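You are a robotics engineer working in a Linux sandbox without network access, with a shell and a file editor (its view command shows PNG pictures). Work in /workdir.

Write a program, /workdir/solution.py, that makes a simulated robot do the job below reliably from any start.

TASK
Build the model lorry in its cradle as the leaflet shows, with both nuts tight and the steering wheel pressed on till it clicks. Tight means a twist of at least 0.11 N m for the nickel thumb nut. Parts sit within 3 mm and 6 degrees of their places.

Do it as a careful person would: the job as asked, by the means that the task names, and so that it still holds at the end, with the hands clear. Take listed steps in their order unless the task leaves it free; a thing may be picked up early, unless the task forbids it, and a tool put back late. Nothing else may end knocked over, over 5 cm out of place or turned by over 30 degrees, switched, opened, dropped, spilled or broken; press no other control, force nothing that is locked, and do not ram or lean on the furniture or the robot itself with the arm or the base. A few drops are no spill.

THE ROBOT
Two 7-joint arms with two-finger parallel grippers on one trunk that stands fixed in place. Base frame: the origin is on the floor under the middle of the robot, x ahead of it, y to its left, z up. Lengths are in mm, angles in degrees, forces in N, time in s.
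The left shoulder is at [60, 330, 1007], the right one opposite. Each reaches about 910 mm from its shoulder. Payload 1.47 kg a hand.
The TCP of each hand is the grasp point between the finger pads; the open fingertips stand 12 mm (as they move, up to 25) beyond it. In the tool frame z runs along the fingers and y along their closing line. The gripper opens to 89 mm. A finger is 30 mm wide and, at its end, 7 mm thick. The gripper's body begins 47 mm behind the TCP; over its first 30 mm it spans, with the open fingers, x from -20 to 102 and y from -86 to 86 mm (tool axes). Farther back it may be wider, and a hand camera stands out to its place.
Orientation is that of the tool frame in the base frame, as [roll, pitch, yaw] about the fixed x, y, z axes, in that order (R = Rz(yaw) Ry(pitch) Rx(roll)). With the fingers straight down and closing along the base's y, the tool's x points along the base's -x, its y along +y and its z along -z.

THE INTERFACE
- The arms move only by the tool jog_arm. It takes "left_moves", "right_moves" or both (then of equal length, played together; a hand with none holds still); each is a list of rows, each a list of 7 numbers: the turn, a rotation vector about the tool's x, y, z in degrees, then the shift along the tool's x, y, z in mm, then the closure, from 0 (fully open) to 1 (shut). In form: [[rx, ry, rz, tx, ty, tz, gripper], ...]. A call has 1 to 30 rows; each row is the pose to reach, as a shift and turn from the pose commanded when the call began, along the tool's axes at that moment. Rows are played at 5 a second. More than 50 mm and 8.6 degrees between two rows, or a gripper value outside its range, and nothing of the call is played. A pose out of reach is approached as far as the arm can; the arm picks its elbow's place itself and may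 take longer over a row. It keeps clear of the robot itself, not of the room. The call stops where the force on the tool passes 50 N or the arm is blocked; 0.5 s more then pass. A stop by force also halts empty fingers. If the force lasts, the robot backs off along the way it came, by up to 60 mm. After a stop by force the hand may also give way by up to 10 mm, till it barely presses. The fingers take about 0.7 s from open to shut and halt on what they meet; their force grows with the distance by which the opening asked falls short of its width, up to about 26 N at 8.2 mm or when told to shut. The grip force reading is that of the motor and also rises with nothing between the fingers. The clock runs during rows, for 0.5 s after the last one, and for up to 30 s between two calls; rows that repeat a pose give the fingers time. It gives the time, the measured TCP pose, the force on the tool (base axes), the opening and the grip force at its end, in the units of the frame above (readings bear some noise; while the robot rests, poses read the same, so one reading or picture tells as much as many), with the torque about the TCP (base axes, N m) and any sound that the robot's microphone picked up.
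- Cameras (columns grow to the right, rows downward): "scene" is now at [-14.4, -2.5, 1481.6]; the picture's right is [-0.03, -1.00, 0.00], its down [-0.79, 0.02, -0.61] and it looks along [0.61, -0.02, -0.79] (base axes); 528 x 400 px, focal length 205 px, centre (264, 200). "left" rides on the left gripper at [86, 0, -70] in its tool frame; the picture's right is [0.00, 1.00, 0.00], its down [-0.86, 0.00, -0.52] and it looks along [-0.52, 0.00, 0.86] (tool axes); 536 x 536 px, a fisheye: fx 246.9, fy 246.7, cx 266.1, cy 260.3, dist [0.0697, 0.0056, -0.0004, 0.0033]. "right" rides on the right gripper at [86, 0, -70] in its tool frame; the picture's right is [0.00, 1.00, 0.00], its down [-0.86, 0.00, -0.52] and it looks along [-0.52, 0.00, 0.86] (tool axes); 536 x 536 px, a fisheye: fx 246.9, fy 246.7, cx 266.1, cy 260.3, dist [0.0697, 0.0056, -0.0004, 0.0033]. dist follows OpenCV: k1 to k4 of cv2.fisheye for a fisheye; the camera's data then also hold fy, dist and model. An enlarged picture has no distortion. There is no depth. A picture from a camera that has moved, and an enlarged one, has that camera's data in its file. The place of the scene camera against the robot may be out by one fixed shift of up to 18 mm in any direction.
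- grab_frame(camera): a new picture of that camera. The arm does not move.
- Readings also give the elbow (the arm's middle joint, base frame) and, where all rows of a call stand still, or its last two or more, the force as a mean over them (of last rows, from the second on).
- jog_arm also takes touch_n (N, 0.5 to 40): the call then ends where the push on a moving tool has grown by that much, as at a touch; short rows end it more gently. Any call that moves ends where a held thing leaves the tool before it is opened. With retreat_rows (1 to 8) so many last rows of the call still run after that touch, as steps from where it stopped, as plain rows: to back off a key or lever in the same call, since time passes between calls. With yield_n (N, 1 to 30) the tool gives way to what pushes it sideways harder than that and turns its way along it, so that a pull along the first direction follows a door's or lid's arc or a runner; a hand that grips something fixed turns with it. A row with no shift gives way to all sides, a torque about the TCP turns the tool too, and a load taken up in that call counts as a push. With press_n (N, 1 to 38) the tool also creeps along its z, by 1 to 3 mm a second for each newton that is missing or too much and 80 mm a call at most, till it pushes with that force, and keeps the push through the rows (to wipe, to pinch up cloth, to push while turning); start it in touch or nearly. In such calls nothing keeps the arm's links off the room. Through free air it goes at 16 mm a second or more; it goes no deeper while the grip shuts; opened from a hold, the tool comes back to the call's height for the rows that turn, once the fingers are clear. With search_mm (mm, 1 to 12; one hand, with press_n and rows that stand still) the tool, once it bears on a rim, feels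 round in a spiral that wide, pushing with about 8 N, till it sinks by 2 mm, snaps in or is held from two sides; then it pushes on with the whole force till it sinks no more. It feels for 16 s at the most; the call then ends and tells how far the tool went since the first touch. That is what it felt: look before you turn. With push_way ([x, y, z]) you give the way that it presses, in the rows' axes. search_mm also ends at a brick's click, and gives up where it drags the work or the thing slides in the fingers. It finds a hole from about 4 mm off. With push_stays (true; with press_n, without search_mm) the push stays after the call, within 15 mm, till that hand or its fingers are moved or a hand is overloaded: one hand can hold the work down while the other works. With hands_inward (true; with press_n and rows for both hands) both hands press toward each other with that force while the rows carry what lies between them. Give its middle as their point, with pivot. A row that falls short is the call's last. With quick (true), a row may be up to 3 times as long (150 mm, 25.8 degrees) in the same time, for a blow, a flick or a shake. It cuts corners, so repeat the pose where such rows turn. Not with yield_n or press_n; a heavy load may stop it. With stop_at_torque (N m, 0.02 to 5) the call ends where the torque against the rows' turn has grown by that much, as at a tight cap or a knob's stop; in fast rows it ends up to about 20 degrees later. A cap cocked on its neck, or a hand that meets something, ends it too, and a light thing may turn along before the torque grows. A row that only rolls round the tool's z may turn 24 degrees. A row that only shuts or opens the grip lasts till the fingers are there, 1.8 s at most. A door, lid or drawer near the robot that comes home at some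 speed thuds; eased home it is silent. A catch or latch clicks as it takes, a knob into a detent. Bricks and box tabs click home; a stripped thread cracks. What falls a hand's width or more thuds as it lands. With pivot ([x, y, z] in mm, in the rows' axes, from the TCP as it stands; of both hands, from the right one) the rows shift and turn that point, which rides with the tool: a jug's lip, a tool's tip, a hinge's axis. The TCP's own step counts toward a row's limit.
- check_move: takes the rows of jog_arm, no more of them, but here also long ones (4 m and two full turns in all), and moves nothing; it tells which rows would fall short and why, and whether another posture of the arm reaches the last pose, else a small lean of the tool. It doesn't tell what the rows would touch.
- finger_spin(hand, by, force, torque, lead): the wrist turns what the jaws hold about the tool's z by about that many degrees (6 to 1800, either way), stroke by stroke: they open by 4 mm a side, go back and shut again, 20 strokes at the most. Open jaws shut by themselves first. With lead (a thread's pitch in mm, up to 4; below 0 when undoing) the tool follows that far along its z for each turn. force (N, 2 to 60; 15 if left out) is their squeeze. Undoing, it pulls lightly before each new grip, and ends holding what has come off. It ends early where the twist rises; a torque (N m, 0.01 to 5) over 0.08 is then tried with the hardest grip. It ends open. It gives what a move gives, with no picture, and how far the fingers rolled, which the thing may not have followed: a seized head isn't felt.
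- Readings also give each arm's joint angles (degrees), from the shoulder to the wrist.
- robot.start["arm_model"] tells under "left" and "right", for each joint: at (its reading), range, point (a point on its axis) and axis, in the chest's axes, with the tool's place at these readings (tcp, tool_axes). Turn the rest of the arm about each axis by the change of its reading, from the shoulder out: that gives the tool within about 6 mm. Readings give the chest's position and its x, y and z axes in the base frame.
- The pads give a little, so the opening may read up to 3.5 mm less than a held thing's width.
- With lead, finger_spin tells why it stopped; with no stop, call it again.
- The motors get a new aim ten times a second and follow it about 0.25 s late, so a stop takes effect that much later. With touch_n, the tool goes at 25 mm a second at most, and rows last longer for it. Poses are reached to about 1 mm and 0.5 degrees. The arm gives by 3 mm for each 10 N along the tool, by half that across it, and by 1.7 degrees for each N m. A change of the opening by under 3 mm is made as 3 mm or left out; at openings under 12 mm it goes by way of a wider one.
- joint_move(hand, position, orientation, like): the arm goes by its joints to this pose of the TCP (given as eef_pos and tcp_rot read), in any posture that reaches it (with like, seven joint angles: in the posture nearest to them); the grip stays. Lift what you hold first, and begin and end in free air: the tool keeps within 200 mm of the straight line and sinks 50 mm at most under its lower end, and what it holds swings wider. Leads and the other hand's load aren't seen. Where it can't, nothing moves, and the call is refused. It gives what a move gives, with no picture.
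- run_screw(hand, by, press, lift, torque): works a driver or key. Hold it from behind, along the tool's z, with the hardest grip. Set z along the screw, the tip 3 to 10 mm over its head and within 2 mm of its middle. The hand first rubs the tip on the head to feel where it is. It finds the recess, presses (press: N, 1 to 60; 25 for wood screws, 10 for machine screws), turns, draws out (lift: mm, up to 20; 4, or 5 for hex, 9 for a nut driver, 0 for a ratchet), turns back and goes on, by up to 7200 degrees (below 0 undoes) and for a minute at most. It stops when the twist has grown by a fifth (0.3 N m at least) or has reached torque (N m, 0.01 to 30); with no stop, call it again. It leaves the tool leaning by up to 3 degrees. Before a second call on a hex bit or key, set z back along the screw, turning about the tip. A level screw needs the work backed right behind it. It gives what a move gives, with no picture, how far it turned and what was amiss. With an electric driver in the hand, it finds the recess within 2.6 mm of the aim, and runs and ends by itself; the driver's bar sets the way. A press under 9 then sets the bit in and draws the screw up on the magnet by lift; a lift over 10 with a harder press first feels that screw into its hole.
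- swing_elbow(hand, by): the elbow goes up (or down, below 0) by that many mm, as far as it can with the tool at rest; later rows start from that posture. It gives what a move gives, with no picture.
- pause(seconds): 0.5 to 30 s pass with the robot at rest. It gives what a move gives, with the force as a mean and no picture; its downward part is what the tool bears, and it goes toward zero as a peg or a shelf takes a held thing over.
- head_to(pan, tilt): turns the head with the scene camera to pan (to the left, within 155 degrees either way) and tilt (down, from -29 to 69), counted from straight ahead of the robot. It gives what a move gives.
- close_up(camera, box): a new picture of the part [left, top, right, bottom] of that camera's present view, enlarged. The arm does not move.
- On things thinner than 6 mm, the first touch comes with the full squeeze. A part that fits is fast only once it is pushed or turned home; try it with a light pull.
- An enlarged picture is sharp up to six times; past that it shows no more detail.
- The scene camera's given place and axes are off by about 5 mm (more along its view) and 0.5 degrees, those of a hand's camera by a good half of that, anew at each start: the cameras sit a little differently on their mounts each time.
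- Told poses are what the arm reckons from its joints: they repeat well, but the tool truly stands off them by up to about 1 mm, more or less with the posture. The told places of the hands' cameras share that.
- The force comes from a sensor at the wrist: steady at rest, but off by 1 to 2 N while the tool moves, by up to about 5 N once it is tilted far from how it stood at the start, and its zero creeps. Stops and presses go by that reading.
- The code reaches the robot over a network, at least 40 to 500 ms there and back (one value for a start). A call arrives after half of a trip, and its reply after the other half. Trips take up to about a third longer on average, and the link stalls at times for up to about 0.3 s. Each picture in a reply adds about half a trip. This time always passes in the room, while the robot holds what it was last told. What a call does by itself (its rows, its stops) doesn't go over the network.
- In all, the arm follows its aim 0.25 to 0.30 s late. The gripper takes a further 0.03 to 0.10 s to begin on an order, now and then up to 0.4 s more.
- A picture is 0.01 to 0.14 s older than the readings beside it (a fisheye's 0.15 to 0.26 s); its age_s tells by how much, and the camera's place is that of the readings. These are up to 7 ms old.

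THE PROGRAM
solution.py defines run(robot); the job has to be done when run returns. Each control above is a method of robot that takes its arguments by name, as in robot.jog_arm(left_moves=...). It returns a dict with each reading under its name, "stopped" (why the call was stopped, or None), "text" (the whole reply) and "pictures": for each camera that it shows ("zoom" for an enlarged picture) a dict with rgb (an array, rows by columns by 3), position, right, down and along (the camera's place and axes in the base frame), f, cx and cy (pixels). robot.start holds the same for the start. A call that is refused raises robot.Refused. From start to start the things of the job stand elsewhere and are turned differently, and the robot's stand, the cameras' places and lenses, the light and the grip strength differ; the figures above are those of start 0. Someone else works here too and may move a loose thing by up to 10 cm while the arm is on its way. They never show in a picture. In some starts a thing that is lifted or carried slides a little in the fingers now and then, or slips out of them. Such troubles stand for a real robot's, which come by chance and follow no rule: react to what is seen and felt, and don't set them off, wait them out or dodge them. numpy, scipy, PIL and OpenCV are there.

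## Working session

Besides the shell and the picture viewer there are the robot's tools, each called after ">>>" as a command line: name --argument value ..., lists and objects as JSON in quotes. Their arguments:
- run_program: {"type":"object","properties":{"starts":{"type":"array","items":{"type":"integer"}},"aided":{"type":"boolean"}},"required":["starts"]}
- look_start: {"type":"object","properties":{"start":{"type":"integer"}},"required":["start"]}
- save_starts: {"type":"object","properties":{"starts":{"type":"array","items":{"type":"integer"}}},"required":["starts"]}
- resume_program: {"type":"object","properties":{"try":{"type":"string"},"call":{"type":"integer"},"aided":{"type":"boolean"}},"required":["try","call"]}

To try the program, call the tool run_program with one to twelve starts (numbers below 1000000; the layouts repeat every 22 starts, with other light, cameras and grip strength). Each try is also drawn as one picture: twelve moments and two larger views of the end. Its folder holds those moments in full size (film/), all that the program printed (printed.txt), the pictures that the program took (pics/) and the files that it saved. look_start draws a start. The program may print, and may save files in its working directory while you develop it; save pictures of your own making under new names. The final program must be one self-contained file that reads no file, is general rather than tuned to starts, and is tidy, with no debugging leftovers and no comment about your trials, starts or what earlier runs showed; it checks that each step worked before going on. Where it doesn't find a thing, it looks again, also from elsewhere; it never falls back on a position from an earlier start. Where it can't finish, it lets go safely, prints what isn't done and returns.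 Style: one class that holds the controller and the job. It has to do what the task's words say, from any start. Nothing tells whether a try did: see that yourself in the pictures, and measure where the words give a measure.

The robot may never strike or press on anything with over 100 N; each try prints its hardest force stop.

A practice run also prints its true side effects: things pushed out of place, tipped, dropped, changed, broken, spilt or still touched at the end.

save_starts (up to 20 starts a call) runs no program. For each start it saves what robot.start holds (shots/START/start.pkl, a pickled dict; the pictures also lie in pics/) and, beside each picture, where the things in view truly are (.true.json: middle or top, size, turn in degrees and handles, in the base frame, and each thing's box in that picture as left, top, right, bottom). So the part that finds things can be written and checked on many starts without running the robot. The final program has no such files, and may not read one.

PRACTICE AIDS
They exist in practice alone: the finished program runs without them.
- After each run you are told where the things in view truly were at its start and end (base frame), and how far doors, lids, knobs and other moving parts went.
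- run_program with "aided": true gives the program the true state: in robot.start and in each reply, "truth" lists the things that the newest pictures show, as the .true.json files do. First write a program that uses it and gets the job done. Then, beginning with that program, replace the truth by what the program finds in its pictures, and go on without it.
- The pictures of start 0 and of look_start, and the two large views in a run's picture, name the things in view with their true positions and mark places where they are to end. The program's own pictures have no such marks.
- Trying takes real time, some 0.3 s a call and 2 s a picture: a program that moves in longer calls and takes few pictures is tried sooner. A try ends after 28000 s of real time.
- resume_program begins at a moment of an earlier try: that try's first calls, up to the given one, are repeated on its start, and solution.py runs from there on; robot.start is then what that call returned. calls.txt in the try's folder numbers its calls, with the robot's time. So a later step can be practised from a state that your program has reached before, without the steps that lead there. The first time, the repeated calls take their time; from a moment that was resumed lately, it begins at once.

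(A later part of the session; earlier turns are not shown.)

```bash
cd /workdir && cat src/3_see.py src/4_plan.py
```

```text
# ---------------------------------------------------------------- finding things in pictures

def lattice(xs, ys, z):
    return np.stack([*np.meshgrid(xs, ys), np.full((len(ys), len(xs)), float(z))], -1)


def sampled(view, image, points):
    """The values of an image that belongs to a view, at a 2-D array of points; 0 outside the picture."""
    pixels = project(view, points.reshape(-1, 3)).reshape(*points.shape[:2], 2)
    return cv2.remap(image, pixels.astype(np.float32), None, cv2.INTER_LINEAR)


def oblong_mask(half_length, half_width, yaw, size):
    x, y = moved(flat(yaw=-yaw), lattice(*[np.arange(-size, size + 1)] * 2, 0))[..., :2].transpose(2, 0, 1)
    return (np.clip(half_length - abs(x) + 0.5, 0, 1) * np.clip(half_width - abs(y) + 0.5, 0, 1)).astype(np.float32)


def spot_cradle(views, below):
    """The likeliest pose of a wooden oblong of the cradle's size on a green top, some way under a height."""
    xs, ys, best, found = np.arange(100, 1000, 5), np.arange(-800, 800, 5), 0, None
    evidence = []
    for view in views:
        hue, saturation, value = cv2.split(cv2.cvtColor(view.rgb, cv2.COLOR_RGB2HSV))
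        wood = (hue > 8) & (hue < 26) & (saturation > 70) & (value > 90)
        green = (hue > 45) & (hue < 90) & (saturation > 35) & (value > 40)
        evidence.append(wood.astype(np.float32) - green)
    for z in below - np.arange(150, 480, 15):
        plan = sum(sampled(view, image, lattice(xs, ys, z)) for view, image in zip(views, evidence))
        for yaw in range(0, 180, 6):
            inside = oblong_mask(108 / 5, 52 / 5, yaw, 28)
            ring = oblong_mask(120 / 5, 64 / 5, yaw, 28) - inside
            _, score, _, (i, j) = cv2.minMaxLoc(cv2.filter2D(plan, -1, inside / inside.sum() - ring / ring.sum()))
            if score > best:
                best, found = score, flat(xs[i], ys[j], z - 10, yaw)
    return found


# Bounds of (red / green, blue / green, brightness), as logarithms of their ratios to the table top's.
COLOURS = {
    "black": ((0.10, 0.03, -3.0), (0.35, 0.25, -0.25)),
    "purple": ((0.26, 0.22, -3.0), (0.70, 0.80, 3.0)),
    "red": ((0.45, -0.10, -3.0), (2.50, 0.25, 3.0)),
    "wood": ((0.30, -0.60, -3.0), (0.70, 0.05, 3.0)),
    "brass": ((0.10, -0.90, -3.0), (0.50, -0.16, 3.0)),
    "cream": ((0.13, -0.17, -0.8), (0.33, 0.22, 3.0)),
    "teal": ((-1.0, 0.07, -3.0), (0.04, 0.26, 3.0)),
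    "nickel": ((0.12, 0.07, -0.2), (0.32, 0.27, 3.0)),
}


def disc(diameter):
    return cv2.getStructuringElement(cv2.MORPH_ELLIPSE, (int(diameter) | 1,) * 2)


def tints_of(view):
    """Each pixel's colour against the table top's, and the mask of the bare top."""
    hue, saturation, value = cv2.split(cv2.cvtColor(view.rgb, cv2.COLOR_RGB2HSV))
    green = (hue > 50) & (hue < 82) & (saturation > 30) & (value > 40)
    logs = np.log(cv2.blur(view.rgb.astype(np.float32), (3, 3)) + 15)
    red, middle, blue = cv2.split(logs - np.median(logs[green] if green.any() else logs[0], axis=0))
    tints = cv2.merge([red - middle, blue - middle, (red + middle + blue) / 3])
    greyness = np.clip(0.77 * tints[..., 0] + 0.64 * tints[..., 1], -0.06, 0.07)
    return tints, np.hypot(tints[..., 0] - 0.77 * greyness, tints[..., 1] - 0.64 * greyness) < 0.06


def silhouette(view, shape, T, corner=(0, 0), size=None):
    """The mask of a shape in a view, or in a window of it."""
    mask = np.zeros(view.rgb.shape[:2] if size is None else size, np.uint8)
    for solid in shape.solids:
        pixels = np.rint((project(view, moved(T, solid)) - corner) * 8).astype(np.int32)
        cv2.fillConvexPoly(mask, cv2.convexHull(pixels), 1, shift=3)
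    return mask


def outline_match(view, evidence, shape, T, reach):
    """How well the shape's silhouette fits the evidence, and its pose, shifted by up to `reach` mm to fit best."""
    middle = moved(T, shape.corners.mean(0))
    scale = view.fx / ((middle - view.pose[:3, 3]) @ view.pose[:3, 2])
    pixels, margin, slack = project(view, moved(T, shape.corners)), int(4 * scale) + 1, int(reach * scale)
    corner = pixels.min(0).astype(int) - margin
    size = pixels.max(0).astype(int) + margin - corner + 2
    inside = silhouette(view, shape, T, corner, size[::-1])
    ring = cv2.dilate(inside, disc(2 * margin)) - inside
    template = inside / max(inside.sum(), 1) - ring / max(ring.sum(), 1)
    window = cv2.warpAffine(evidence, np.c_[np.eye(2), slack - corner], tuple(size + 2 * slack), borderValue=0.25)
    _, score, _, place = cv2.minMaxLoc(cv2.matchTemplate(window, template.astype(np.float32), cv2.TM_CCORR))
    return score, flat(*(on_level(view, project(view, [middle]) + place - slack, middle[2])[0] - middle)) @ T


def make_thing(kind, T, score=1.0):
    return SimpleNamespace(kind=kind, pose=T, score=score, seat=None)


def sightings(view, kinds, level):
    """All that looks like one of the kinds standing on the table: things with a pose and a score."""
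    tints, bare = tints_of(view)
    scale = view.fx / (view.pose[2, 3] - level)
    small = cv2.resize(cv2.medianBlur((~bare).astype(np.uint8), 5), None, fx=0.25, fy=0.25, interpolation=cv2.INTER_NEAREST)
    bulky = cv2.resize(cv2.morphologyEx(small, cv2.MORPH_OPEN, disc(150 * scale / 4)), bare.shape[::-1])
    found = []
    for kind in kinds:
        colour = cv2.inRange(tints, *COLOURS[kind.colour]) // 255
        evidence = (0.5 * colour + 0.5 * ~bare).astype(np.float32)
        seeds = cv2.morphologyEx(cv2.medianBlur(colour, 3) * (1 - bulky), cv2.MORPH_CLOSE, disc(4 * scale))
        _, _, stats, centres = cv2.connectedComponentsWithStats(seeds)
        extent = np.ptp(kind.shape.corners, axis=0)
        radius = np.hypot(*extent[:2]) / 2
        for area, centre in zip(stats[1:, cv2.CC_STAT_AREA] / scale ** 2, centres[1:]):
            if not 0.05 * extent[0] * extent[1] < area < 40 * radius ** 2:
                continue
            x, y, _ = on_level(view, centre, level + extent[2] / 2)[0]
            yaws = np.arange(0, kind.period, np.clip(300 / radius, 6, 15))
            matches = sorted((outline_match(view, evidence, kind.shape, flat(x, y, level, yaw), radius + 4) for yaw in yaws),
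                             key=lambda match: -match[0])
            others = [m for m in matches if abs(wrap(yaw_of(m[1]) - yaw_of(matches[0][1]), kind.period)) > 60]
            for match, T in matches[:1] + others[:1]:
                if match > max(0.35, 0.8 * matches[0][0]):
                    _, T = outline_match(view, evidence, kind.shape, T, 6)
                    T, _ = search(kind.shape, T, [view], (3, 3, 0, 0, 0, 8 * (kind.period > 90)), pitch=0.8)
                    T, score = refine(kind.shape, T, [view], (2, 2, 0, 0, 0, 4), grain=0.4)
                    match, _ = outline_match(view, evidence, kind.shape, T, 0)
                    found.append(make_thing(kind, T, match * (score + 0.3)))
    return found


def overlap(one, other):
    """The share of the smaller one's footprint that two things have in common."""
    hulls = [cv2.convexHull(moved(thing.pose, thing.kind.shape.corners)[:, :2].astype(np.float32)) for thing in (one, other)]
    return cv2.intersectConvexConvex(*hulls)[0] / min(map(cv2.contourArea, hulls))


def lay_of_the_table(views, things, middle, cell=8):
    """Points that bound whatever stands on the table besides the things, and points well inside its free top."""
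    xs, ys = (np.arange(-700, 701, cell) + middle[i] for i in (0, 1))
    bare = [cv2.morphologyEx(tints_of(view)[1].astype(np.uint8), cv2.MORPH_OPEN, disc(7)) for view in views]
    known = [np.max([silhouette(view, thing.kind.shape, thing.pose) for thing in things], axis=0) for view in views]
    explained = [a | cv2.dilate(b, disc(11 if view.dist is None else 5)) for a, b, view in zip(bare, known, views)]

    def shown(masks, z):
        points = lattice(xs, ys, z)
        return np.max([sampled(view, 255 * mask, points) > 250 for view, mask in zip(views, masks)], axis=0).astype(np.uint8)

    _, labels = cv2.connectedComponents(cv2.morphologyEx(shown(bare, middle[2]), cv2.MORPH_OPEN, disc(3)))
    main = np.argwhere(labels == np.bincount(labels[labels > 0]).argmax())[:, ::-1].astype(np.float32)
    table = cv2.fillConvexPoly(np.zeros(labels.shape, np.uint8), np.rint(cv2.boxPoints(cv2.minAreaRect(main))).astype(np.int32), 1)
    standing = cv2.morphologyEx(cv2.erode(table, disc(5)) * (1 - shown(explained, middle[2])), cv2.MORPH_OPEN, disc(3))
    free = lattice(xs, ys, middle[2])[cv2.erode(table * (1 - standing), disc(11)) > 0]
    points = []
    for z in middle[2] + np.arange(cell, 330, cell):
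        above = standing * (1 - shown(explained, z))
        points.append(lattice(xs, ys, z)[standing > cv2.erode(above, disc(3))])
        standing = above
    return np.vstack(points), free


# ---------------------------------------------------------------- hands and holds

HANDS = ("left", "right")
FULL_OPENING = 89.0
CAMERA_MOUNT = pose((86.3, 0, -70.2), (0, -31.13, 0)) @ flat(yaw=90)


def tool_pose(position, yaw, lean=0.0, side=0.0):
    """The tool pointing down with its camera side towards yaw; lean swings the fingertips that way."""
    T = flat(*position)
    T[:3, :3] = Rotation.from_euler("xyz", (180 + side, -lean, yaw), degrees=True).as_matrix()
    return T


def angles_of(tool):
    roll, pitch, yaw = Rotation.from_matrix(tool[:3, :3]).as_euler("xyz", degrees=True)
    return np.array([yaw, -pitch, wrap(roll - 180)])


def heading(vector):
    return np.degrees(np.arctan2(vector[..., 1], vector[..., 0]))


def gap_between(one, other):
    """The distance and the angle between two poses."""
    return np.linalg.norm(one[:3, 3] - other[:3, 3]), np.linalg.norm(turn_of(one @ inverse(other)))


def between(start, end, step=45.0, turn=7.5):
    """Poses along the straight way from start to end, no farther apart than step and turn."""
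    shift, spin = end[:3, 3] - start[:3, 3], turn_of(end @ inverse(start))
    count = int(max(np.linalg.norm(shift) / step, np.linalg.norm(spin) / turn)) + 1
    return [nudged(start, np.r_[shift, spin] * i / count) for i in range(1, count + 1)]


def stretch_of(shoulder, tools):
    """How far the wrist is from the shoulder for tool poses; the straight arm gives 649."""
    offset = tools[..., :3, 3] - 247 * tools[..., :3, 2] - shoulder
    along = (offset * tools[..., :3, 2]).sum(-1)
    return np.hypot(along, np.sqrt((offset ** 2).sum(-1) - along ** 2) - 76)


def strain_of(shoulder, tools):
    """How awkward tool poses are for an arm; infinite where it cannot take them and lift from them."""
    stretch = np.maximum(stretch_of(shoulder, tools), stretch_of(shoulder - 45 * UP, tools))
    wrist = tools[..., :3, 3] - 247 * tools[..., :3, 2] - shoulder
    near = np.minimum(*(np.linalg.norm(v[..., :2], axis=-1) for v in (wrist, tools[..., :3, 3] - shoulder)))
    roll = abs(wrap(heading(tools[..., :3, 0]) - heading(wrist)))
    tilt = np.degrees(np.arccos(np.clip(-tools[..., 2, 2], -1, 1)))
    strain = tilt / 12 + (np.maximum(stretch - 600, 0) + np.maximum(roll - 115, 0) + np.maximum(280 - near, 0) / 2) / 25
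    return np.where((stretch < 642) & (near > 210) & (roll < 160) & (tilt < 76), strain, np.inf)


def tip_of(opening):
    """How far the fingertips stand beyond the TCP."""
    return np.interp(opening, (0, 8, 22, 36, 49, 62, 75, 89), (24.5, 25.4, 25.4, 24.7, 23.3, 21, 17.4, 12))


def opening_for(width):
    return max(width + 8, 13)


def hand_boxes(inner, outer):
    """Boxes (x0, x1, y0, y1, z0, z1) round the hand's half on +y, for jaws between two openings. Fingers first."""
    tip = tip_of(inner)
    fingers = [(-15, 15, inner / 2, outer / 2 + thick, tip_of(outer) - high, tip - low)
               for low, high, thick in ((0, 17, 7), (17, 39, 11.5), (39, 50, 16), (50, 60, 30))]
    return np.array([*fingers, (-22, 22, 0, 68 + 0.23 * outer, -115, tip - 60), (-24, 108, 0, 28, -120, -44),
                     (-46, 46, 0, 55, -170, -70), (-55, 55, 0, 55, -310, -170)])


def hand_screen(opening):
    """The parts of the hand that can hide things from its camera."""
    solids = mirrored([box(*bounds) for bounds in hand_boxes(opening + 0.4, opening + 0.4)[:4]], "y")
    solids += [box(-16, 16, -80, 80, -70, tip_of(opening) - 60), box(-38, 38, -50, 50, -120, -47)]
    return SimpleNamespace(solids=solids, planes=[planes_of(solid) for solid in solids])


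def gaps_to(tools, boxes, points):
    """The distances of points from the hand's boxes; either the tool poses or the points may be many."""
    local = np.einsum("...i,...ij->...j", points - tools[..., :3, 3], tools[..., :3, :3])[..., None, :]
    local[..., 1] = abs(local[..., 1])
    gaps = np.maximum(np.maximum(boxes[:, ::2] - local, local - boxes[:, 1::2]), 0)
    return np.sqrt(np.einsum("...i,...i", gaps, gaps).min(-1))


def nearest_to(tool, boxes, cloud):
    """The distance from the hand's boxes to the nearest of the points, up to 20, and that point."""
    local = (cloud - tool[:3, 3]) @ tool[:3, :3]
    local[:, 1] = abs(local[:, 1])
    near = cloud[((local > boxes[:, ::2].min(0) - 20) & (local < boxes[:, 1::2].max(0) + 20)).all(1)]
    gaps = gaps_to(tool, boxes, near)
    return (min(gaps.min(), 20), near[gaps.argmin()]) if len(near) else (20, None)


def clearance(tool, boxes, cloud):
    return nearest_to(tool, boxes, cloud)[0]


def lowest_of(tools, boxes):
    """The height of the boxes' lowest corner for tool poses."""
    corners = np.vstack([box(x0, x1, -y1, y1, z0, z1) for x0, x1, _, y1, z0, z1 in boxes])
    return (tools[..., 2, :3] @ corners.T).min(-1) + tools[..., 2, 3]


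def thinned(cloud, middle):
    """Fewer points, the more so the farther they are from the middle; the highest of each cell stays."""
    cloud = cloud[np.argsort(-cloud[:, 2])]
    cell = 2.0 ** np.searchsorted((45, 70, 130), np.linalg.norm(cloud[:, :2] - middle[:2], axis=1))
    keys = np.floor(cloud / cell[:, None] / (1.3, 1.3, 3)) @ (1, 4096, 4096 ** 2) + cell * 4096 ** 3
    return cloud[np.unique(keys, return_index=True)[1]]


def holds_of(kind, yaw, width):
    """Tool poses in the thing's frame that pinch it across a width, and how poor a hold each of them is."""
    cloud, across = kind.shape.cloud, flat(yaw=yaw)[:3, 0]
    face = cloud[abs(cloud @ across - width / 2) < 0.35]
    face = face[np.unique(np.round(face / 2), axis=0, return_index=True)[1]]
    poses, costs = [], []
    for camera_side, lean in itertools.product((yaw - 90, yaw + 90), range(-180, 180, 10)):
        T = tool_pose((0, 0, 0), camera_side, lean)
        spots, middle = face @ T[:3, [0, 2]], kind.middle @ T[:3, [0, 2]]
        tips = lattice(middle[0] + np.arange(-30, 31, 2), np.arange(spots[:, 1].min() + 2, spots[:, 1].max() + 7), 0)
        tips = tips.reshape(-1, 3)[:, :2]
        depth, aside = tips[:, 1:] - spots[:, 1], tips[:, :1] - spots[:, 0]
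        inset = np.minimum(np.minimum(depth, 35 - depth), 15 - abs(aside))
        good = inset.max(1) > 2
        tips, inset = tips[good], inset[good]
        share = (inset > 0) / (inset > 0).sum(1, keepdims=True)
        centre = share @ spots
        spread = np.sqrt(np.maximum(share @ (spots ** 2).sum(1) - (centre ** 2).sum(1), 0))
        lever = abs((centre - middle) @ (flat(yaw=camera_side)[:3, 0] @ T[:3, [0, 2]]))
        costs.append(0.6 * np.maximum(7 - inset.max(1), 0) + lever / 12 + 6 / (1 + spread)
                     + abs(tips[:, 0] - centre[:, 0]) / 15 + np.maximum(tips[:, 1] - centre[:, 1] - 10, 0) / 30)
        poses.append(np.repeat([T], len(tips), axis=0))
        poses[-1][:, :3, 3] = (tips - (0, tip_of(width))) @ T[:3, [0, 2]].T
    poses, costs = np.concatenate(poses), np.concatenate(costs)
    return poses[costs < costs.min() + 5], costs[costs < costs.min() + 5]


def cheapest(costs, sides, limit):
    """The hold whose cost, with the strain and crowding on each side, is least and under the limit.

    A side is (tool poses by hold and choice, strains, room so far, boxes, cloud). Each point found to be
    in the way of one candidate is tried on all the others. Gives the cost, the hold and its choices.
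    """
    while True:
        burdens = [np.where(room > 1.4, strains + np.maximum(6 / np.maximum(room, 1) - 0.5, 0), np.inf)
                   for _, strains, room, _, _ in sides]
        totals = costs + sum(burden.min(1) for burden in burdens)
        hold = totals.argmin()
        if totals[hold] >= limit:
            return None
        choices, settled = [burden[hold].argmin() for burden in burdens], True
        for (tools, _, room, boxes, cloud), choice, burden in zip(sides, choices, burdens):
            gap, point = nearest_to(tools[hold, choice], boxes, cloud)
            if gap < 0.97 * min(room[hold, choice], 12):
                alive = (totals - burden.min(1).clip(max=1e6))[:, None] + burden < limit
                room[alive] = np.minimum(room[alive], gaps_to(tools[alive], boxes, point))
                settled = False
        if settled:
            return totals[hold], hold, choices
```

```bash
cd /workdir && cat src/5_class.py src/6_survey.py
```

```text
def view_of(picture):
    T = flat(*picture["position"])
    T[:3, :3] = Rotation.from_matrix(np.array([picture[name] for name in ("right", "down", "along")]).T).as_matrix()
    return SimpleNamespace(rgb=picture["rgb"], pose=T, fx=picture["f"], fy=picture.get("fy", picture["f"]),
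                           cx=picture["cx"], cy=picture["cy"], dist=picture.get("dist"), screens=[])


# ---------------------------------------------------------------- the controller and the job

class Setback(Exception):
    """Something did not go as it should; the text says what."""


class LorryBuilder:
    def __init__(self, robot):
        self.robot = robot
        self.readings = dict(robot.start)
        self.offset = {hand: np.zeros(3) for hand in HANDS}
        self.shoulder = {hand: np.add(robot.start["chest position"], robot.start["arm_model"][hand]["point"][0])
                         for hand in HANDS}
        self.lens = {hand: view_of(robot.start["pictures"][hand]) for hand in HANDS}
        self.mount_error = {hand: np.eye(4) for hand in HANDS}
        self.opening = {hand: FULL_OPENING for hand in HANDS}
        self.busy_hand = None
        self.held = None
        self.cradle = None
        self.things = []
        self.others = self.free_top = np.zeros((0, 3))

    # ------------------------------------------------------------ talking to the robot

    def call(self, name, **arguments):
        reply = getattr(self.robot, name)(**arguments)
        self.readings.update(reply)
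        return reply

    def tool(self, hand):
        T = flat(*self.readings[hand + "_eef_pos"] + self.offset[hand])
        T[:3, :3] = Rotation.from_euler("xyz", self.readings[hand + "_tcp_rot"], degrees=True).as_matrix()
        return T

    def width(self, hand):
        return self.readings[hand + "_gripper_width"]

    def play(self, hand, poses, opening=None, **options):
        """Go through the poses, in the arm's steps of 1 mm and half a degree; tells whether it got to the last."""
        if opening is not None:
            self.opening[hand] = opening
        closure = float(np.clip(1 - self.opening[hand] / FULL_OPENING, 0, 1))
        for first in range(0, len(poses), 30):
            now = self.tool(hand)
            steps = [(np.round(2 * turn_of(T @ inverse(now))) / 2, np.round(T[:3, 3] - now[:3, 3])) for T in poses[first:first + 30]]
            rows = [[*np.ravel(step @ now[:3, :3]).tolist(), closure] for step in steps]
            reply = self.call("jog_arm", **{hand + "_moves": rows}, **options)
            if reply["stopped"] or any("out of reach" in key for key in reply):
                return False
        return True

    def follow(self, hand, stations, opening=None, step=45.0, **options):
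        """Go from station to station in straight lines."""
        stations = [self.tool(hand), *stations]
        poses = [T for start, end in zip(stations, stations[1:]) for T in between(start, end, step)]
        return self.play(hand, poses + poses[-1:], opening, **options)

    def set_jaws(self, hand, opening):
        self.play(hand, [self.tool(hand)] * 2, opening)

    def picture(self, hand, point=None, size=None):
        """A picture by the hand's camera: all of it, or `size` mm across round a point."""
        if point is None:
            view = view_of(self.call("grab_frame", camera=hand)["pictures"][hand])
        else:
            lens = SimpleNamespace(**{**vars(self.lens[hand]), "pose": self.tool(hand) @ CAMERA_MOUNT})
            half = np.arctan2(size / 2, np.linalg.norm(point - lens.pose[:3, 3])) * lens.fx
            middle = np.clip(project(lens, [point])[0], half + 45, np.array(lens.rgb.shape[1::-1]) - half - 45)
            corners = [int(round(value)) for value in (*(middle - half), *(middle + half))]
            view = view_of(self.call("close_up", camera=hand, box=corners)["pictures"]["zoom"])
        view.tool = view.pose @ inverse(CAMERA_MOUNT)
        self.offset[hand] = view.tool[:3, 3] - self.readings[hand + "_eef_pos"]
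        view.pose = view.pose @ self.mount_error[hand]
        view.screens = [(hand_screen(self.width(hand)), view.tool)]
        return view

    # ------------------------------------------------------------ moving about

    @property
    def level(self):
        return self.cradle.pose[2, 3]

    def bearing(self, hand, point):
        return heading(point - self.shoulder[hand])

    def cloud(self, without=None):
        """Points on all known things but one."""
        return np.vstack([moved(thing.pose, thing.kind.shape.cloud) for thing in self.things if thing is not without])

    def within_reach(self, hand, tool):
        """The pose, drawn towards or pushed away from the shoulder as far as the arm needs."""
        outward = flat(yaw=self.bearing(hand, tool[:3, 3]))[:3, 0]
        while stretch_of(self.shoulder[hand], tool) > 642 and (tool[:3, 3] - self.shoulder[hand]) @ outward > 300:
            tool = flat(*-3 * outward) @ tool
        while (tool[:3, 3] - 247 * tool[:3, 2] - self.shoulder[hand]) @ outward < 200:
            tool = flat(*3 * outward) @ tool
        return tool

    def sweep(self, hand, start, end):
        """Poses from start to end that keep the wrist away from the end of its roll."""
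        roll = self.readings[hand + "_joint angles"][6] * (1 if hand == "left" else -1)
        first, last = angles_of(start), angles_of(end)
        roll += self.bearing(hand, start[:3, 3])
        first[0] = roll + wrap(first[0] - roll)
        last[0] = self.bearing(hand, end[:3, 3]) + wrap(last[0] - self.bearing(hand, end[:3, 3]))
        shift = end[:3, 3] - start[:3, 3]
        count = int(max(np.linalg.norm(shift) / 42, np.linalg.norm(last - first) / 7.5)) + 1
        return [tool_pose(start[:3, 3] + shift * s, *(first + (last - first) * s)) for s in np.linspace(0, 1, count + 1)]

    def bulk(self, hand, opening):
        """The boxes of the hand and of what it holds."""
        if self.held is None:
            return hand_boxes(*sorted((self.width(hand), opening)))
        corners = moved(inverse(self.held.grip), self.held.kind.shape.corners)
        (x0, y0, z0), (x1, y1, z1) = corners.min(0), corners.max(0)
        return np.vstack([hand_boxes(self.width(hand), self.width(hand)), (x0, x1, 0, max(-y0, y1), z0, z1)])

    def travel(self, hand, goal, opening=None, descend=True):
        """Go up, across over the things and round whatever is tall, and down to the goal (or stay above it)."""
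        if self.busy_hand not in (None, hand):
            self.park(self.busy_hand)
        self.busy_hand = hand
        boxes = self.bulk(hand, self.opening[hand] if opening is None else opening)
        way, cloud = self.sweep(hand, self.tool(hand), goal), thinned(self.cloud(self.held), np.full(3, 1e4))
        height = min(way[0][2, 3], goal[2, 3])
        while True:
            raised = [self.within_reach(hand, flat(z=max(height - T[2, 3], 0)) @ T) for T in way]
            if all(clearance(T, boxes, cloud) > 12 and lowest_of(T, boxes) > self.level + 12 for T in raised):
                break
            height += 6
        pulls = np.zeros(len(raised))
        aways = [0.4 * UP - flat(yaw=self.bearing(hand, T[:3, 3]))[:3, 0] for T in raised]
        for i in range(1, len(raised) - 1):
            while clearance(flat(*pulls[i] * aways[i]) @ raised[i], boxes, self.others) < 15 and pulls[i] < 300:
                pulls[i] += 10
        pulls[1:-1] = np.maximum(pulls[1:-1], np.maximum(pulls[2:], pulls[:-2]) - 15)
        stations = [flat(*pull * away) @ T for pull, away, T in zip(pulls, aways, raised)]
        straight_up = [flat(z=min(raised[0][2, 3] - way[0][2, 3], 45)) @ way[0]]
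        straight_down = [flat(z=min(raised[-1][2, 3] - goal[2, 3], 45)) @ goal]
        if not self.follow(hand, straight_up) or not self.follow(hand, stations + straight_down + [goal] * descend, opening):
            raise Setback("the %s arm was stopped on its way" % hand)

    def park(self, hand):
        bearing = 20 if hand == "left" else -60
        place = self.shoulder[hand] + flat(yaw=bearing)[:3, 0] * 300
        self.travel(hand, tool_pose((*place[:2], self.level + 360), bearing))
        self.busy_hand = None

    # ------------------------------------------------------------ getting to know the place

    def nearest_hand(self, point):
        return min(HANDS, key=lambda hand: np.linalg.norm(point - self.shoulder[hand]))

    def find_cradle(self):
        views = list(self.lens.values())
        height = min(self.tool(hand)[2, 3] for hand in HANDS)
        for turn in (0, 30, -25):
            if turn:
                for hand in HANDS:
                    bearing = heading(np.array([500, 0]) - self.shoulder[hand][:2]) + turn
                    place = self.shoulder[hand] + flat(yaw=bearing)[:3, 0] * 350
                    self.follow(hand, self.sweep(hand, self.tool(hand), tool_pose((*place[:2], height + 70), bearing, 25)))
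                views = [self.picture(hand) for hand in HANDS]
            T, score = self.fit_cradle(spot_cradle(views, height), views)
            LOG('cradle', T[:3, 3], yaw_of(T), score)
            if score > 0.2:
                self.cradle = make_thing(CRADLE, T)
                self.things = [self.cradle]
                return
        raise Setback("the cradle was not found")

    def fit_cradle(self, guess, views):
        """The cradle's pose and score, trying it both ways round."""
        fits = []
        for way in (guess, guess @ flat(yaw=180)):
            T, _ = search(CRADLE.shape, way, views, (10, 10, 10, 0, 0, 4), pitch=2)
            fits.append(refine(CRADLE.shape, T, views, (5, 5, 5, 0, 0, 3), grain=0.5))
        return max(fits, key=lambda fit: fit[1])

    def overlook(self, hand, point, height=350):
        """Put the hand's camera high over a point of the table."""
        bearing = self.bearing(hand, point)
        place = np.r_[point[:2], self.level + height] - 65 * flat(yaw=bearing)[:3, 0]
        self.travel(hand, self.within_reach(hand, tool_pose(place, bearing, 15)))

    def survey(self):
        """Look over the table, calibrate both cameras and list what there is."""
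        for hand in HANDS:
            self.follow(hand, [flat(z=max(self.level + 360 - self.tool(hand)[2, 3], 0)) @ self.tool(hand)])
            self.park(hand)
        frame = self.cradle.pose @ flat(yaw=180 * (self.cradle.pose[:2, 1] @ self.cradle.pose[:2, 3] > 0))
        tiles = moved(frame, [(245, 70, 10), (245, -210, 10), (-15, -150, 10), (-15, 80, 10), (-275, -130, 10), (-275, 100, 10)])
        first = self.nearest_hand(frame[:3, 3])
        order = sorted(HANDS, key=lambda hand: hand == first)
        views = []
        for hand in order:
            for point in tiles:
                if self.nearest_hand(point) == hand:
                    self.overlook(hand, point)
                    views += [(hand, self.picture(hand)), (hand, self.picture(hand, point, 400))]
        pictures = [view for _, view in views]
        self.cradle.pose, _ = self.fit_cradle(self.cradle.pose, pictures[1::2])
        self.others, _ = lay_of_the_table(pictures, self.things, self.cradle.pose[:3, 3])
        for hand in reversed(order):
            self.calibrate(hand)
        for hand, view in views:
            view.pose = view.pose @ self.mount_error[hand]
        self.take_stock(pictures[1::2], LOOSE)
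        self.others, self.free_top = lay_of_the_table(pictures, self.things, self.cradle.pose[:3, 3])
        KEEP('survey', (views, self.cradle.pose))

    def calibrate(self, hand):
        """Find how the hand's camera really sits, from the cradle seen from four sides and one touch on it."""
        middle = moved(self.cradle.pose, (0, 0, 10))
        bearing, corners, fits = self.bearing(hand, middle), box(-108, 108, -52, 52, 0, 10), []
        for roll, height, back in ((-125, 110, 60), (-40, 160, -20), (40, 110, 70), (125, 160, 0)):
            yaw = bearing + roll
            self.travel(hand, self.within_reach(hand, tool_pose(middle + height * UP - back * flat(yaw=yaw)[:3, 0], yaw)))
            view = self.picture(hand, middle, 260)
            T, _ = search(CRADLE.shape, self.cradle.pose, [view], (12, 12, 10, 0, 0, 2), pitch=1.5)
            for grain in (0.5, 0.25, 0.15):
                T, score = refine(CRADLE.shape, T, [view], (3, 3, 3, 1, 1, 1), grain=grain)
            SHOW('cal', view, [(CRADLE.shape, T)], score)
            if score > 0.25:
                fits.append((view.pose, moved(inverse(view.pose) @ T, corners)))
        if len(fits) < 3:
            raise Setback("the %s camera does not show the cradle well enough" % hand)
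        level, above = self.level, tool_pose(middle + 42 * UP, bearing + 90)
        if stretch_of(self.shoulder[hand], above) < 640:
            self.travel(hand, flat(z=60) @ above, 0)
            if not self.follow(hand, [above], touch_n=3) or self.follow(hand, [flat(z=-35) @ above], step=1.5, touch_n=2):
                raise Setback("the cradle is not at the height where it was seen")
            level = self.tool(hand)[2, 3] - tip_of(0) - 10
            self.follow(hand, [flat(z=60) @ above], FULL_OPENING)

        def misfit(x):
            error, cradle = pose(x[:3], x[3:6]), flat(x[6], x[7], level, x[8])
            return np.r_[np.ravel([moved(camera @ error, seen) - moved(cradle, corners) for camera, seen in fits]),
                         x[:6] / (20, 20, 20, 3, 3, 3)]

        x = least_squares(misfit, np.r_[np.zeros(6), middle[:2], yaw_of(self.cradle.pose)], loss="cauchy", f_scale=0.7).x
        LOG('cal', hand, x.round(2), level, 'rms', misfit(x)[:-6].reshape(-1, 3).std(0).round(2))
        self.mount_error[hand] = pose(x[:3], x[3:6])
        if hand == self.nearest_hand(middle):
            self.cradle.pose = flat(x[6], x[7], level, x[8])

    def of_kind(self, *kinds):
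        return [thing for thing in self.things if any(thing.kind is kind for kind in kinds)]

    def take_stock(self, views, kinds):
        """Add what the views show of the kinds and is not listed yet."""
        found = [(thing, view) for view in views for thing in sightings(view, kinds, self.level)]
        for thing, view in sorted(found, key=lambda pair: -pair[0].score):
            if (thing.score > 0.38 and len(self.of_kind(thing.kind)) < thing.kind.count
                    and all(overlap(thing, other) < 0.3 for other in self.things)):
                self.things.append(thing)
                LOG('found', thing.kind.name, thing.pose[:3, 3], round(yaw_of(thing.pose), 1), round(thing.score, 2))
                if thing.kind is HOLDER:
                    self.list_boards(thing, views)

    def list_boards(self, holder, views):
        """Find which way round the holder stands by its long and short boards."""
        ways = [holder.pose @ flat(yaw=yaw) for yaw in HALF_TURN]
        boards = merged([(kind.shape, flat(0, y, 4)) for kind, y in BOARDS_IN_HOLDER])
        scores = [sum(refine(boards, T, [view], (1.5, 1.5, 1.5, 0, 0, 1), grain=0.4)[1] for view in views) for T in ways]
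        LOG('holder ways', scores)
        holder.pose = ways[np.argmax(scores)]
        self.things += [make_thing(kind, holder.pose @ flat(0, y, 4)) for kind, y in BOARDS_IN_HOLDER]
```

```bash
cd /workdir && cat src/7_job.py dev/harness.py solution.py dev/ed.py dev/lg.py dev/dbg.py
```

```text
    # ------------------------------------------------------------ planning

    def plan(self, thing, goals, hands=HANDS, upright=False):
        """The best hand and hold to bring a thing to one of the goals, or None."""
        kind = thing.kind
        if kind.holds is None:
            kind.holds = [(yaw, width, *holds_of(kind, yaw, width)) for yaw, width in kind.widths]
        around = np.vstack([self.cloud(thing), self.others])
        sources, targets = thing.pose @ kind.alike, combined(np.array(goals), kind.alike)
        clouds = [thinned(around[around[:, 2] > T[2, 3] - 8], T[:3, 3]) for T in (thing.pose, np.mean(goals, axis=0))]
        best, own = None, thinned(kind.shape.cloud, kind.middle)
        for hand, (_, width, grips, costs) in itertools.product(hands, kind.holds):
            usable = np.logical_and(*(((poses[:, 2, :3] @ grips[:, :3, 2].T) < -0.2).any(0) for poses in (sources, targets)))
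            if upright:
                usable &= (grips[:, 2, 2] < -0.999) & (np.linalg.norm(grips[:, :2, 3], axis=1) < 0.5)
            grips, costs = grips[usable], costs[usable] + 0.5 * (hand != self.busy_hand)
            boxes, wide = hand_boxes(width, opening_for(width)), hand_boxes(opening_for(width), opening_for(width))
            ends = [poses @ grips[:, None] for poses in (sources, targets)]
            rooms = [np.minimum(3 * (lowest_of(tools, boxes) - self.level) - 1.5, 20) for tools in ends]
            strains = [np.where(room > 1.4, strain_of(self.shoulder[hand], tools), np.inf) for tools, room in zip(ends, rooms)]
            strains[0] += abs(wrap(heading(ends[0][..., :3, 0]) - heading(self.tool(hand)[:3, 0]))) / 300
            bounds = costs + strains[0].min(1) + strains[1].min(1)
            for batch in np.array_split(np.argsort(bounds), len(bounds) // 500 + 1):
                limit = 30 if best is None else best.cost - 0.05
                if not (bounds[batch] < limit).any():
                    break
                sides = [(tools[batch], strain[batch], room[batch], boxes, cloud)
                         for tools, strain, room, cloud in zip(ends, strains, rooms, clouds)]
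                sides.append((grips[batch, None], 0, np.full((len(batch), 1), 3.5), wide, own))
                found = cheapest(costs[batch], sides, limit)
                if found is not None:
                    cost, hold, (source, target, _) = found
                    grip, (goal, turn) = grips[batch[hold]], divmod(target, len(kind.alike))
                    best = SimpleNamespace(cost=cost, hand=hand, width=width, grip=grip, source=sources[source], goal=goal,
                                           turn=kind.alike[turn], room=clearance(sources[source] @ grip, boxes, clouds[0]))
        LOG('plan', kind.name, best and (best.hand, 'c%.1f w%d' % (best.cost, best.width), 'tip', moved(best.grip, (0, 0, tip_of(best.width))), angles_of(best.grip), 'goal %d room %.1f' % (best.goal, best.room)))
        return best

    # ------------------------------------------------------------ looking closely

    def screens(self, near, *without):
        """The things round a pose that may hide what is being fitted."""
        return [(thing.kind.shape, thing.pose) for thing in self.things
                if not any(thing is other for other in without) and np.linalg.norm(thing.pose[:2, 3] - near[:2, 3]) < 170]

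    def refit(self, thing, view, reach, turn=6):
        """Correct the pose of a thing that stands on something level; gives the fit's score."""
        shape, screens = thing.kind.shape, self.screens(thing.pose, thing)
        turn *= thing.kind.period > 90
        fits = []
        for way in HALF_TURN if thing.kind.period == 360 else (0,):
            T, _ = search(shape, thing.pose @ flat(yaw=way), [view], (reach, reach, 1, 0, 0, turn), screens, 0.3 + reach / 12)
            T, _ = refine(shape, T, [view], (2, 2, 0.5, 0, 0, turn / 2), screens, 0.3)
            fits.append(refine(shape, T, [view], (1, 1, 0.3, 0, 0, turn / 4), screens, 0.15))
        T, score = max(fits, key=lambda fit: fit[1])
        SHOW('refit ' + thing.kind.name, view, [(shape, T)], [f[1] for f in fits], T[:3, 3] - thing.pose[:3, 3], wrap(yaw_of(T) - yaw_of(thing.pose)))
        if score > 0.3:
            thing.pose = T
        return score

    def look_in_hand(self, view):
        """Correct where the held thing sits in the fingers; gives the fit's score."""
        thing, close = self.held, seen_from(view, view.tool)
        shape, T = thing.kind.shape, inverse(thing.grip)
        T, _ = search(shape, T, [close], (2, 0, 0, 0, 0, 0), pitch=0.3)
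        T, _ = refine(shape, T, [close], (1.5, 0.3, 0.4, 0.05, 1.5, 0.05), grain=0.2)
        T, score = refine(shape, T, [close], (1, 0.3, 0.2, 0.05, 1, 0.05), grain=0.12)
        SHOW('hand ' + thing.kind.name, close, [(shape, T)], score, (T - inverse(thing.grip))[:3, 3], turn_of(T @ thing.grip))
        thing.grip, thing.pose = inverse(T), view.tool @ T
        return score

    def guides_of(self, step):
        return [thing for kind in step.guides for thing in self.of_kind(kind) if thing.seat is not None or kind is CRADLE]

    def look_at_lorry(self, step, view):
        """Correct the pose of all that is built from the step's guides; gives the fit's score."""
        guides = self.guides_of(step)
        frame = guides[0].pose
        shape = merged([(thing.kind.shape, inverse(frame) @ thing.pose) for thing in guides])
        screens = self.screens(frame, *guides)
        T, _ = search(shape, frame, [view], (3, 3, 1, 0, 0, 1.5), screens)
        T, _ = refine(shape, T, [view], (1.5, 1.5, 1, 0, 0, 1), screens, 0.2)
        T, score = refine(shape, T, [view], (1, 1, 0.5, 0.1, 0.1, 0.5), screens, 0.12)
        SHOW('lorry', view, [(shape, T)], score, (T - frame)[:3, 3], turn_of(T @ inverse(frame)), screens=screens)
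        if score > 0.25:
            shift = flat(*T[:3, 3], yaw_of(T)) @ inverse(frame)
            for thing in self.things:
                if thing.seat is not None or thing is guides[0]:
                    thing.pose = shift @ thing.pose
        return score

    # ------------------------------------------------------------ picking and placing

    def pick(self, thing, goals, upright):
        """Take the thing with a hold that suits one of the goals; gives the plan."""
        plan = self.plan(thing, goals, upright=upright)
        for _ in range(3):
            if plan is None:
                raise Setback("no hold suits the " + thing.kind.name)
            hand, aim = plan.hand, plan.source @ plan.grip
            top = moved(thing.pose, thing.kind.shape.corners)[:, 2].max()
            lift = top + 8 - lowest_of(aim, hand_boxes(plan.width, plan.width))
            self.travel(hand, flat(z=min(lift, 45)) @ aim, min(max(plan.width + 24, 50), FULL_OPENING), descend=False)
            size = np.linalg.norm(np.ptp(thing.kind.shape.corners, axis=0))
            view = self.picture(hand, moved(thing.pose, thing.kind.middle), min(size + 40, 190))
            if self.refit(thing, view, 6) < 0.3:
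                raise Setback("the %s is not where it was" % thing.kind.name)
            plan = self.plan(thing, goals, upright=upright)
            if plan is not None and plan.hand == hand and np.less(gap_between(aim, plan.source @ plan.grip), (25, 25)).all():
                break
        aim = plan.source @ plan.grip
        opening = min(opening_for(plan.width) + np.clip(plan.room - 3, 0, 6), FULL_OPENING)
        self.follow(hand, [flat(z=self.tool(hand)[2, 3] - aim[2, 3]) @ aim] * 2, opening)
        if not self.follow(hand, [flat(z=6) @ aim], touch_n=3) or not self.follow(hand, [aim], step=3, touch_n=3):
            self.follow(hand, [flat(z=40) @ self.tool(hand)])
            raise Setback("the fingers met something beside the " + thing.kind.name)
        self.set_jaws(hand, 0)
        if not -4 < self.width(hand) - plan.width < 2.5:
            self.set_jaws(hand, opening)
            raise Setback("the fingers missed the " + thing.kind.name)
        T = inverse(self.tool(hand)) @ plan.source
        LOG('grasp', (T - inverse(plan.grip))[:3, 3], turn_of(T @ plan.grip), self.width(hand))
        thing.grip = inverse(flat(T[0, 3], 0, T[2, 3]) @ flat(*-inverse(plan.grip)[:3, 3] * (1, 0, 1)) @ inverse(plan.grip))
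        self.held = thing
        return plan

    def push(self, hand):
        """The steady upward force on a hand at rest."""
        return self.readings[hand + "_mean force"][2]

    def lower(self, hand, height, force):
        """Go straight down to a height, easing past light catches; gives the way left when the push passes the force."""
        rest = self.push(hand)
        for turn in range(24):
            tool = self.tool(hand)
            if tool[2, 3] < height + 0.6 or turn % 4 != 1 and self.push(hand) - rest > force:
                break
            if turn % 4 == 0:
                self.follow(hand, [flat(z=height - tool[2, 3]) @ tool], step=1, touch_n=2)
            else:
                self.play(hand, [flat(z=-1) @ tool] * 3)
                LOG('step', round(self.tool(hand)[2, 3] - height, 1), self.readings[hand + "_mean force"])
        return self.tool(hand)[2, 3] - height

    def roll(self, hand, angle, opening, step=22.0, sink=0.0, **options):
        """Set the jaws, then turn the hand about its own axis; tells whether it went all the way."""
        shares = np.linspace(0, 1, int(abs(angle) / step) + 2)
        self.opening[hand] = opening
        rows = [[0, 0, float(angle * share), 0, 0, float(sink * share), 1 - opening / FULL_OPENING] for share in shares]
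        return not self.call("jog_arm", **{hand + "_moves": rows}, **options)["stopped"]

    def screw_down(self, hand, height):
        """Run the held nut down its stud stroke by stroke, and tighten it."""
        def wrist():
            return self.readings[hand + "_joint angles"][6] * (1 if hand == "right" else -1)

        def twist():
            return self.readings[hand + "_ft_torque"][2]

        for _ in range(18):
            sink = min((140 - wrist()) / 360 * THREAD, self.tool(hand)[2, 3] - height)
            seated = not self.roll(hand, max(140 - wrist(), 30), 0, sink=sink, stop_at_torque=0.06)
            self.roll(hand, -140 - wrist(), 25)
            if seated:
                slack = twist()
                self.roll(hand, 84, 0, step=3, stop_at_torque=0.16)
                LOG('twist', twist() - slack)
                if twist() - slack > 0.14:
                    return
        raise Setback("a nut did not come tight")

    def place(self, step, plan, seat):
        hand, thing = plan.hand, self.held

        def aim(height):
            return flat(z=height) @ self.guides_of(step)[0].pose @ seat @ plan.turn @ thing.grip

        self.travel(hand, aim(step.entry + 5))
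        for _ in range(3):
            view = self.picture(hand, moved(self.tool(hand) @ inverse(thing.grip), (0, 0, -step.entry / 2)), 150)
            self.look_in_hand(view)
            self.look_at_lorry(step, view)
            LOG('error', (aim(0) - view.tool)[:2, 3], turn_of(aim(0) @ inverse(view.tool)))
            self.follow(hand, [aim(step.entry + 3)])
            if np.less(gap_between(aim(step.entry + 4), view.tool), (3.5, 2)).all():
                break
        if abs(aim(0) - self.tool(hand))[:2, 3].max() > 0.6:
            self.follow(hand, [aim(step.entry + 3)])
        LOG('hover', (aim(0) - self.tool(hand))[:2, 3], turn_of(aim(0) @ inverse(self.tool(hand))))
        CHECK(locals())
        left = self.lower(hand, aim(0.3)[2, 3], 2.5 if thing.kind is NUT else 4)
        LOG('down', round(left, 1), (self.tool(hand) - aim(0))[:3, 3])
        if thing.kind is NUT:
            self.screw_down(hand, aim(0)[2, 3])
        elif thing.kind is STEERING_WHEEL:
            self.play(hand, [self.tool(hand)] * 10, press_n=20)
            LOG('press', (self.tool(hand) - aim(0))[:3, 3])
        self.set_jaws(hand, opening_for(plan.width))
        thing.pose, thing.seat, self.held = self.guides_of(step)[0].pose @ seat, seat, None
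        self.follow(hand, [flat(z=step.entry + 15) @ self.tool(hand)])
        view = self.picture(hand, moved(thing.pose, thing.kind.middle), 150)
        T, score = refine(thing.kind.shape, thing.pose, [view], (1.5, 1.5, 1.5, 1, 1, 1), self.screens(thing.pose, thing), 0.25)
        SHOW('placed ' + thing.kind.name, view, [(thing.kind.shape, T)], score, (inverse(thing.pose) @ T)[:3, 3], turn_of(inverse(thing.pose) @ T), screens=self.screens(thing.pose, thing))
        thing.pose = flat(*T[:2, 3], thing.pose[2, 3], yaw_of(T))

    def fit_one(self, step):
        taken = [thing.seat for thing in self.of_kind(step.kind)]
        seats = [seat for seat in step.seats if not any(seat is other for other in taken)]
        goals = [self.guides_of(step)[0].pose @ seat for seat in seats]
        thing = [thing for thing in self.of_kind(step.kind) if thing.seat is None][0]
        plan = self.pick(thing, goals, step.kind is NUT)
        self.place(step, plan, seats[plan.goal])

    def run(self):
        self.find_cradle()
        self.survey()
        for step in LEAFLET:
            while sum(thing.seat is not None for thing in self.of_kind(step.kind)) < len(step.seats):
                CHECK()
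                self.fit_one(step)
        self.park(self.busy_hand)
import sys,glob,types,time,pickle,numpy as np
sys.path.insert(0,'/workdir/dev')
np.set_printoptions(suppress=True,linewidth=250,precision=2)
def load():
    src=''.join(open(f).read() for f in sorted(glob.glob('/workdir/src/*.py')))
    m=types.ModuleType('job'); import linecache; linecache.cache['job.py']=(len(src),None,src.splitlines(True),'job.py')
    exec(compile(src,'job.py','exec'),m.__dict__); return m
class Spy:
    def __init__(s,r):
        s.r=r; s.start=r.start; s.Refused=r.Refused; s.out=open('log.txt','w',buffering=1); s.n=0; s.t0=time.time()
    def log(s,*a): print(*a,file=s.out)
    def __getattr__(s,name):
        def f(**k):
            t=time.time(); s.n+=1
            try: r=getattr(s.r,name)(**k)
            except Exception as e: s.log(s.n,name,'REFUSED',e); raise
            h=k.get('hand') or k.get('camera') or ('left' if 'left_moves' in k else 'right' if 'right_moves' in k else getattr(s,'h','right')); s.h=h; s.last=r
            opt={a:b for a,b in k.items() if 'moves' not in a and a not in('hand','camera','position','orientation','like')}
            if h+'_eef_pos' in r:
                extra={a:b for a,b in r.items() if not a.startswith(('left_','right_','chest','head','stopped in')) and 'joints allow' not in a and a not in('t','text','stopped','pictures','truth')}
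                s.log(s.n,'%.0f/%.0f'%(time.time()-s.t0,r['t']),name[:5],h[0],len(k.get(h+'_moves',[])),opt or '',r[h+'_eef_pos'],r[h+'_tcp_rot'],'w',r[h+'_gripper_width'],'F',r[h+'_force'],np.round(r[h+'_joint angles']).astype(int).tolist(),(r['stopped'] or '')[:70],extra or '')
            elif name=='check_move': s.log(s.n,'check',r['text'][:200])
            return r
        return f
def hooks(J,spy):
    import cv2,os
    J.LOG=spy.log; os.makedirs('dbg',exist_ok=True)
    def SHOW(tag,view,items,*info,screens=()):
        im=view.rgb.copy()
        for sh,T in items:
            for u in J.visible_edges(sh,T,view,screens,500).pixels: cv2.circle(im,tuple(np.round(u*8).astype(int)),6,(255,0,255),-1,cv2.LINE_AA,3)
        cv2.putText(im,f'{spy.n} {tag}',(4,18),0,.6,(255,255,0),1,cv2.LINE_AA)
        cv2.imwrite(f'dbg/{spy.n:03d}_{tag.replace(" ","_")}.jpg',im[...,::-1]); spy.log('  ',tag,*[np.round(x,2) for x in info])
    J.SHOW=SHOW
    J.KEEP=lambda name,x: pickle.dump(x,open(name+'.pkl','wb'))
def named(J):
    d={k:v for k,v in vars(J).items() if k.isupper() and isinstance(v,types.SimpleNamespace)}
    for i,st in enumerate(J.LEAFLET):
        d['step%d'%i]=st
        for j,x in enumerate(st.seats): d['seat%d_%d'%(i,j)]=x
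    return d
def save(J,obj,f):
    ids={id(v):k for k,v in named(J).items()}
    class P(pickle.Pickler):
        def persistent_id(s,o): return ids.get(id(o))
    P(open(f,'wb')).dump(obj)
def restore(J,f):
    d=named(J)
    class U(pickle.Unpickler):
        def persistent_load(s,k): return d[k]
    return U(open(f,'rb')).load()
def main(robot,run=None,call=0,then=None):
    import traceback
    J=load(); spy=Spy(robot); hooks(J,spy); extra=None
    if run:
        st,extra=restore(J,glob.glob('/workdir/runs/%s*/state_%03d.pkl'%(run,call))[0])
        b=J.LorryBuilder.__new__(J.LorryBuilder); vars(b).update(st); b.robot=spy; spy.n=call
        b.find_cradle=lambda:None; first=[1]; survey=b.survey
        b.survey=lambda: first.pop() if first else survey()
    else: b=J.LorryBuilder(spy)
    def CHECK(loc={}):
        save(J,({k:v for k,v in vars(b).items() if k!='robot' and not callable(v)},{k:v for k,v in loc.items() if k in('step','plan','seat')}),'state_%03d.pkl'%spy.n)
    J.CHECK=CHECK
    try: then(J,b,types.SimpleNamespace(**extra)) if then else b.run()
    except Exception as e: spy.log(traceback.format_exc()); print('EXC',repr(e)[:200])
import sys; sys.path.insert(0,'/workdir/dev')
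import harness
def run(robot): harness.main(robot)
def sub(f,a,b,n=1):
    f='/workdir/src/'+f if '/' not in f else f
    s=open(f).read(); assert s.count(a)>=1,(f,a); open(f,'w').write(s.replace(a,b) if n==0 else s.replace(a,b,n))
def cut(f,start,end,new):
    f='/workdir/src/'+f if '/' not in f else f
    s=open(f).read(); i=s.index(start); j=s.index(end,i) if end else len(s); open(f,'w').write(s[:i]+new+s[j:])
import sys,glob,re
run=glob.glob('/workdir/runs/%s*'%sys.argv[1])[0]; a=sys.argv[2:]
pat=a[0] if a and not a[0].isdigit() else None
lo,hi=(int(a[0]),int(a[1])) if a and not pat else (0,1e9); n=0
for l in open(run+'/log.txt'):
    m=re.match(r'(\d+) \d+/\d+ ',l)
    if m: n=int(m[1])
    l=re.sub(r'np\.(float|int)64|array','',l.rstrip()); l=re.sub(r' +',' ',l).replace('[ ','[').replace(' ]',']')
    if pat:
        if re.search(pat,l): print('' if m else n,l[:260])
    elif lo<=n<=hi and (a or not m): print(l[:260])
import sys,glob,re,cv2,numpy as np
sys.path.insert(0,'/workdir/dev')
from show import mont
run=glob.glob('/workdir/runs/%s*'%sys.argv[1])[0]
fs=[f for f in sorted(glob.glob(run+'/dbg/*.jpg')) if re.search(sys.argv[2],f.split('/')[-1])]
print([f.split('/')[-1][:-4] for f in fs])
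cols=int(sys.argv[3]) if len(sys.argv)>3 else 3
mont([cv2.imread(f)[...,::-1] for f in fs],cols,scale=float(sys.argv[4]) if len(sys.argv)>4 else 1)
```

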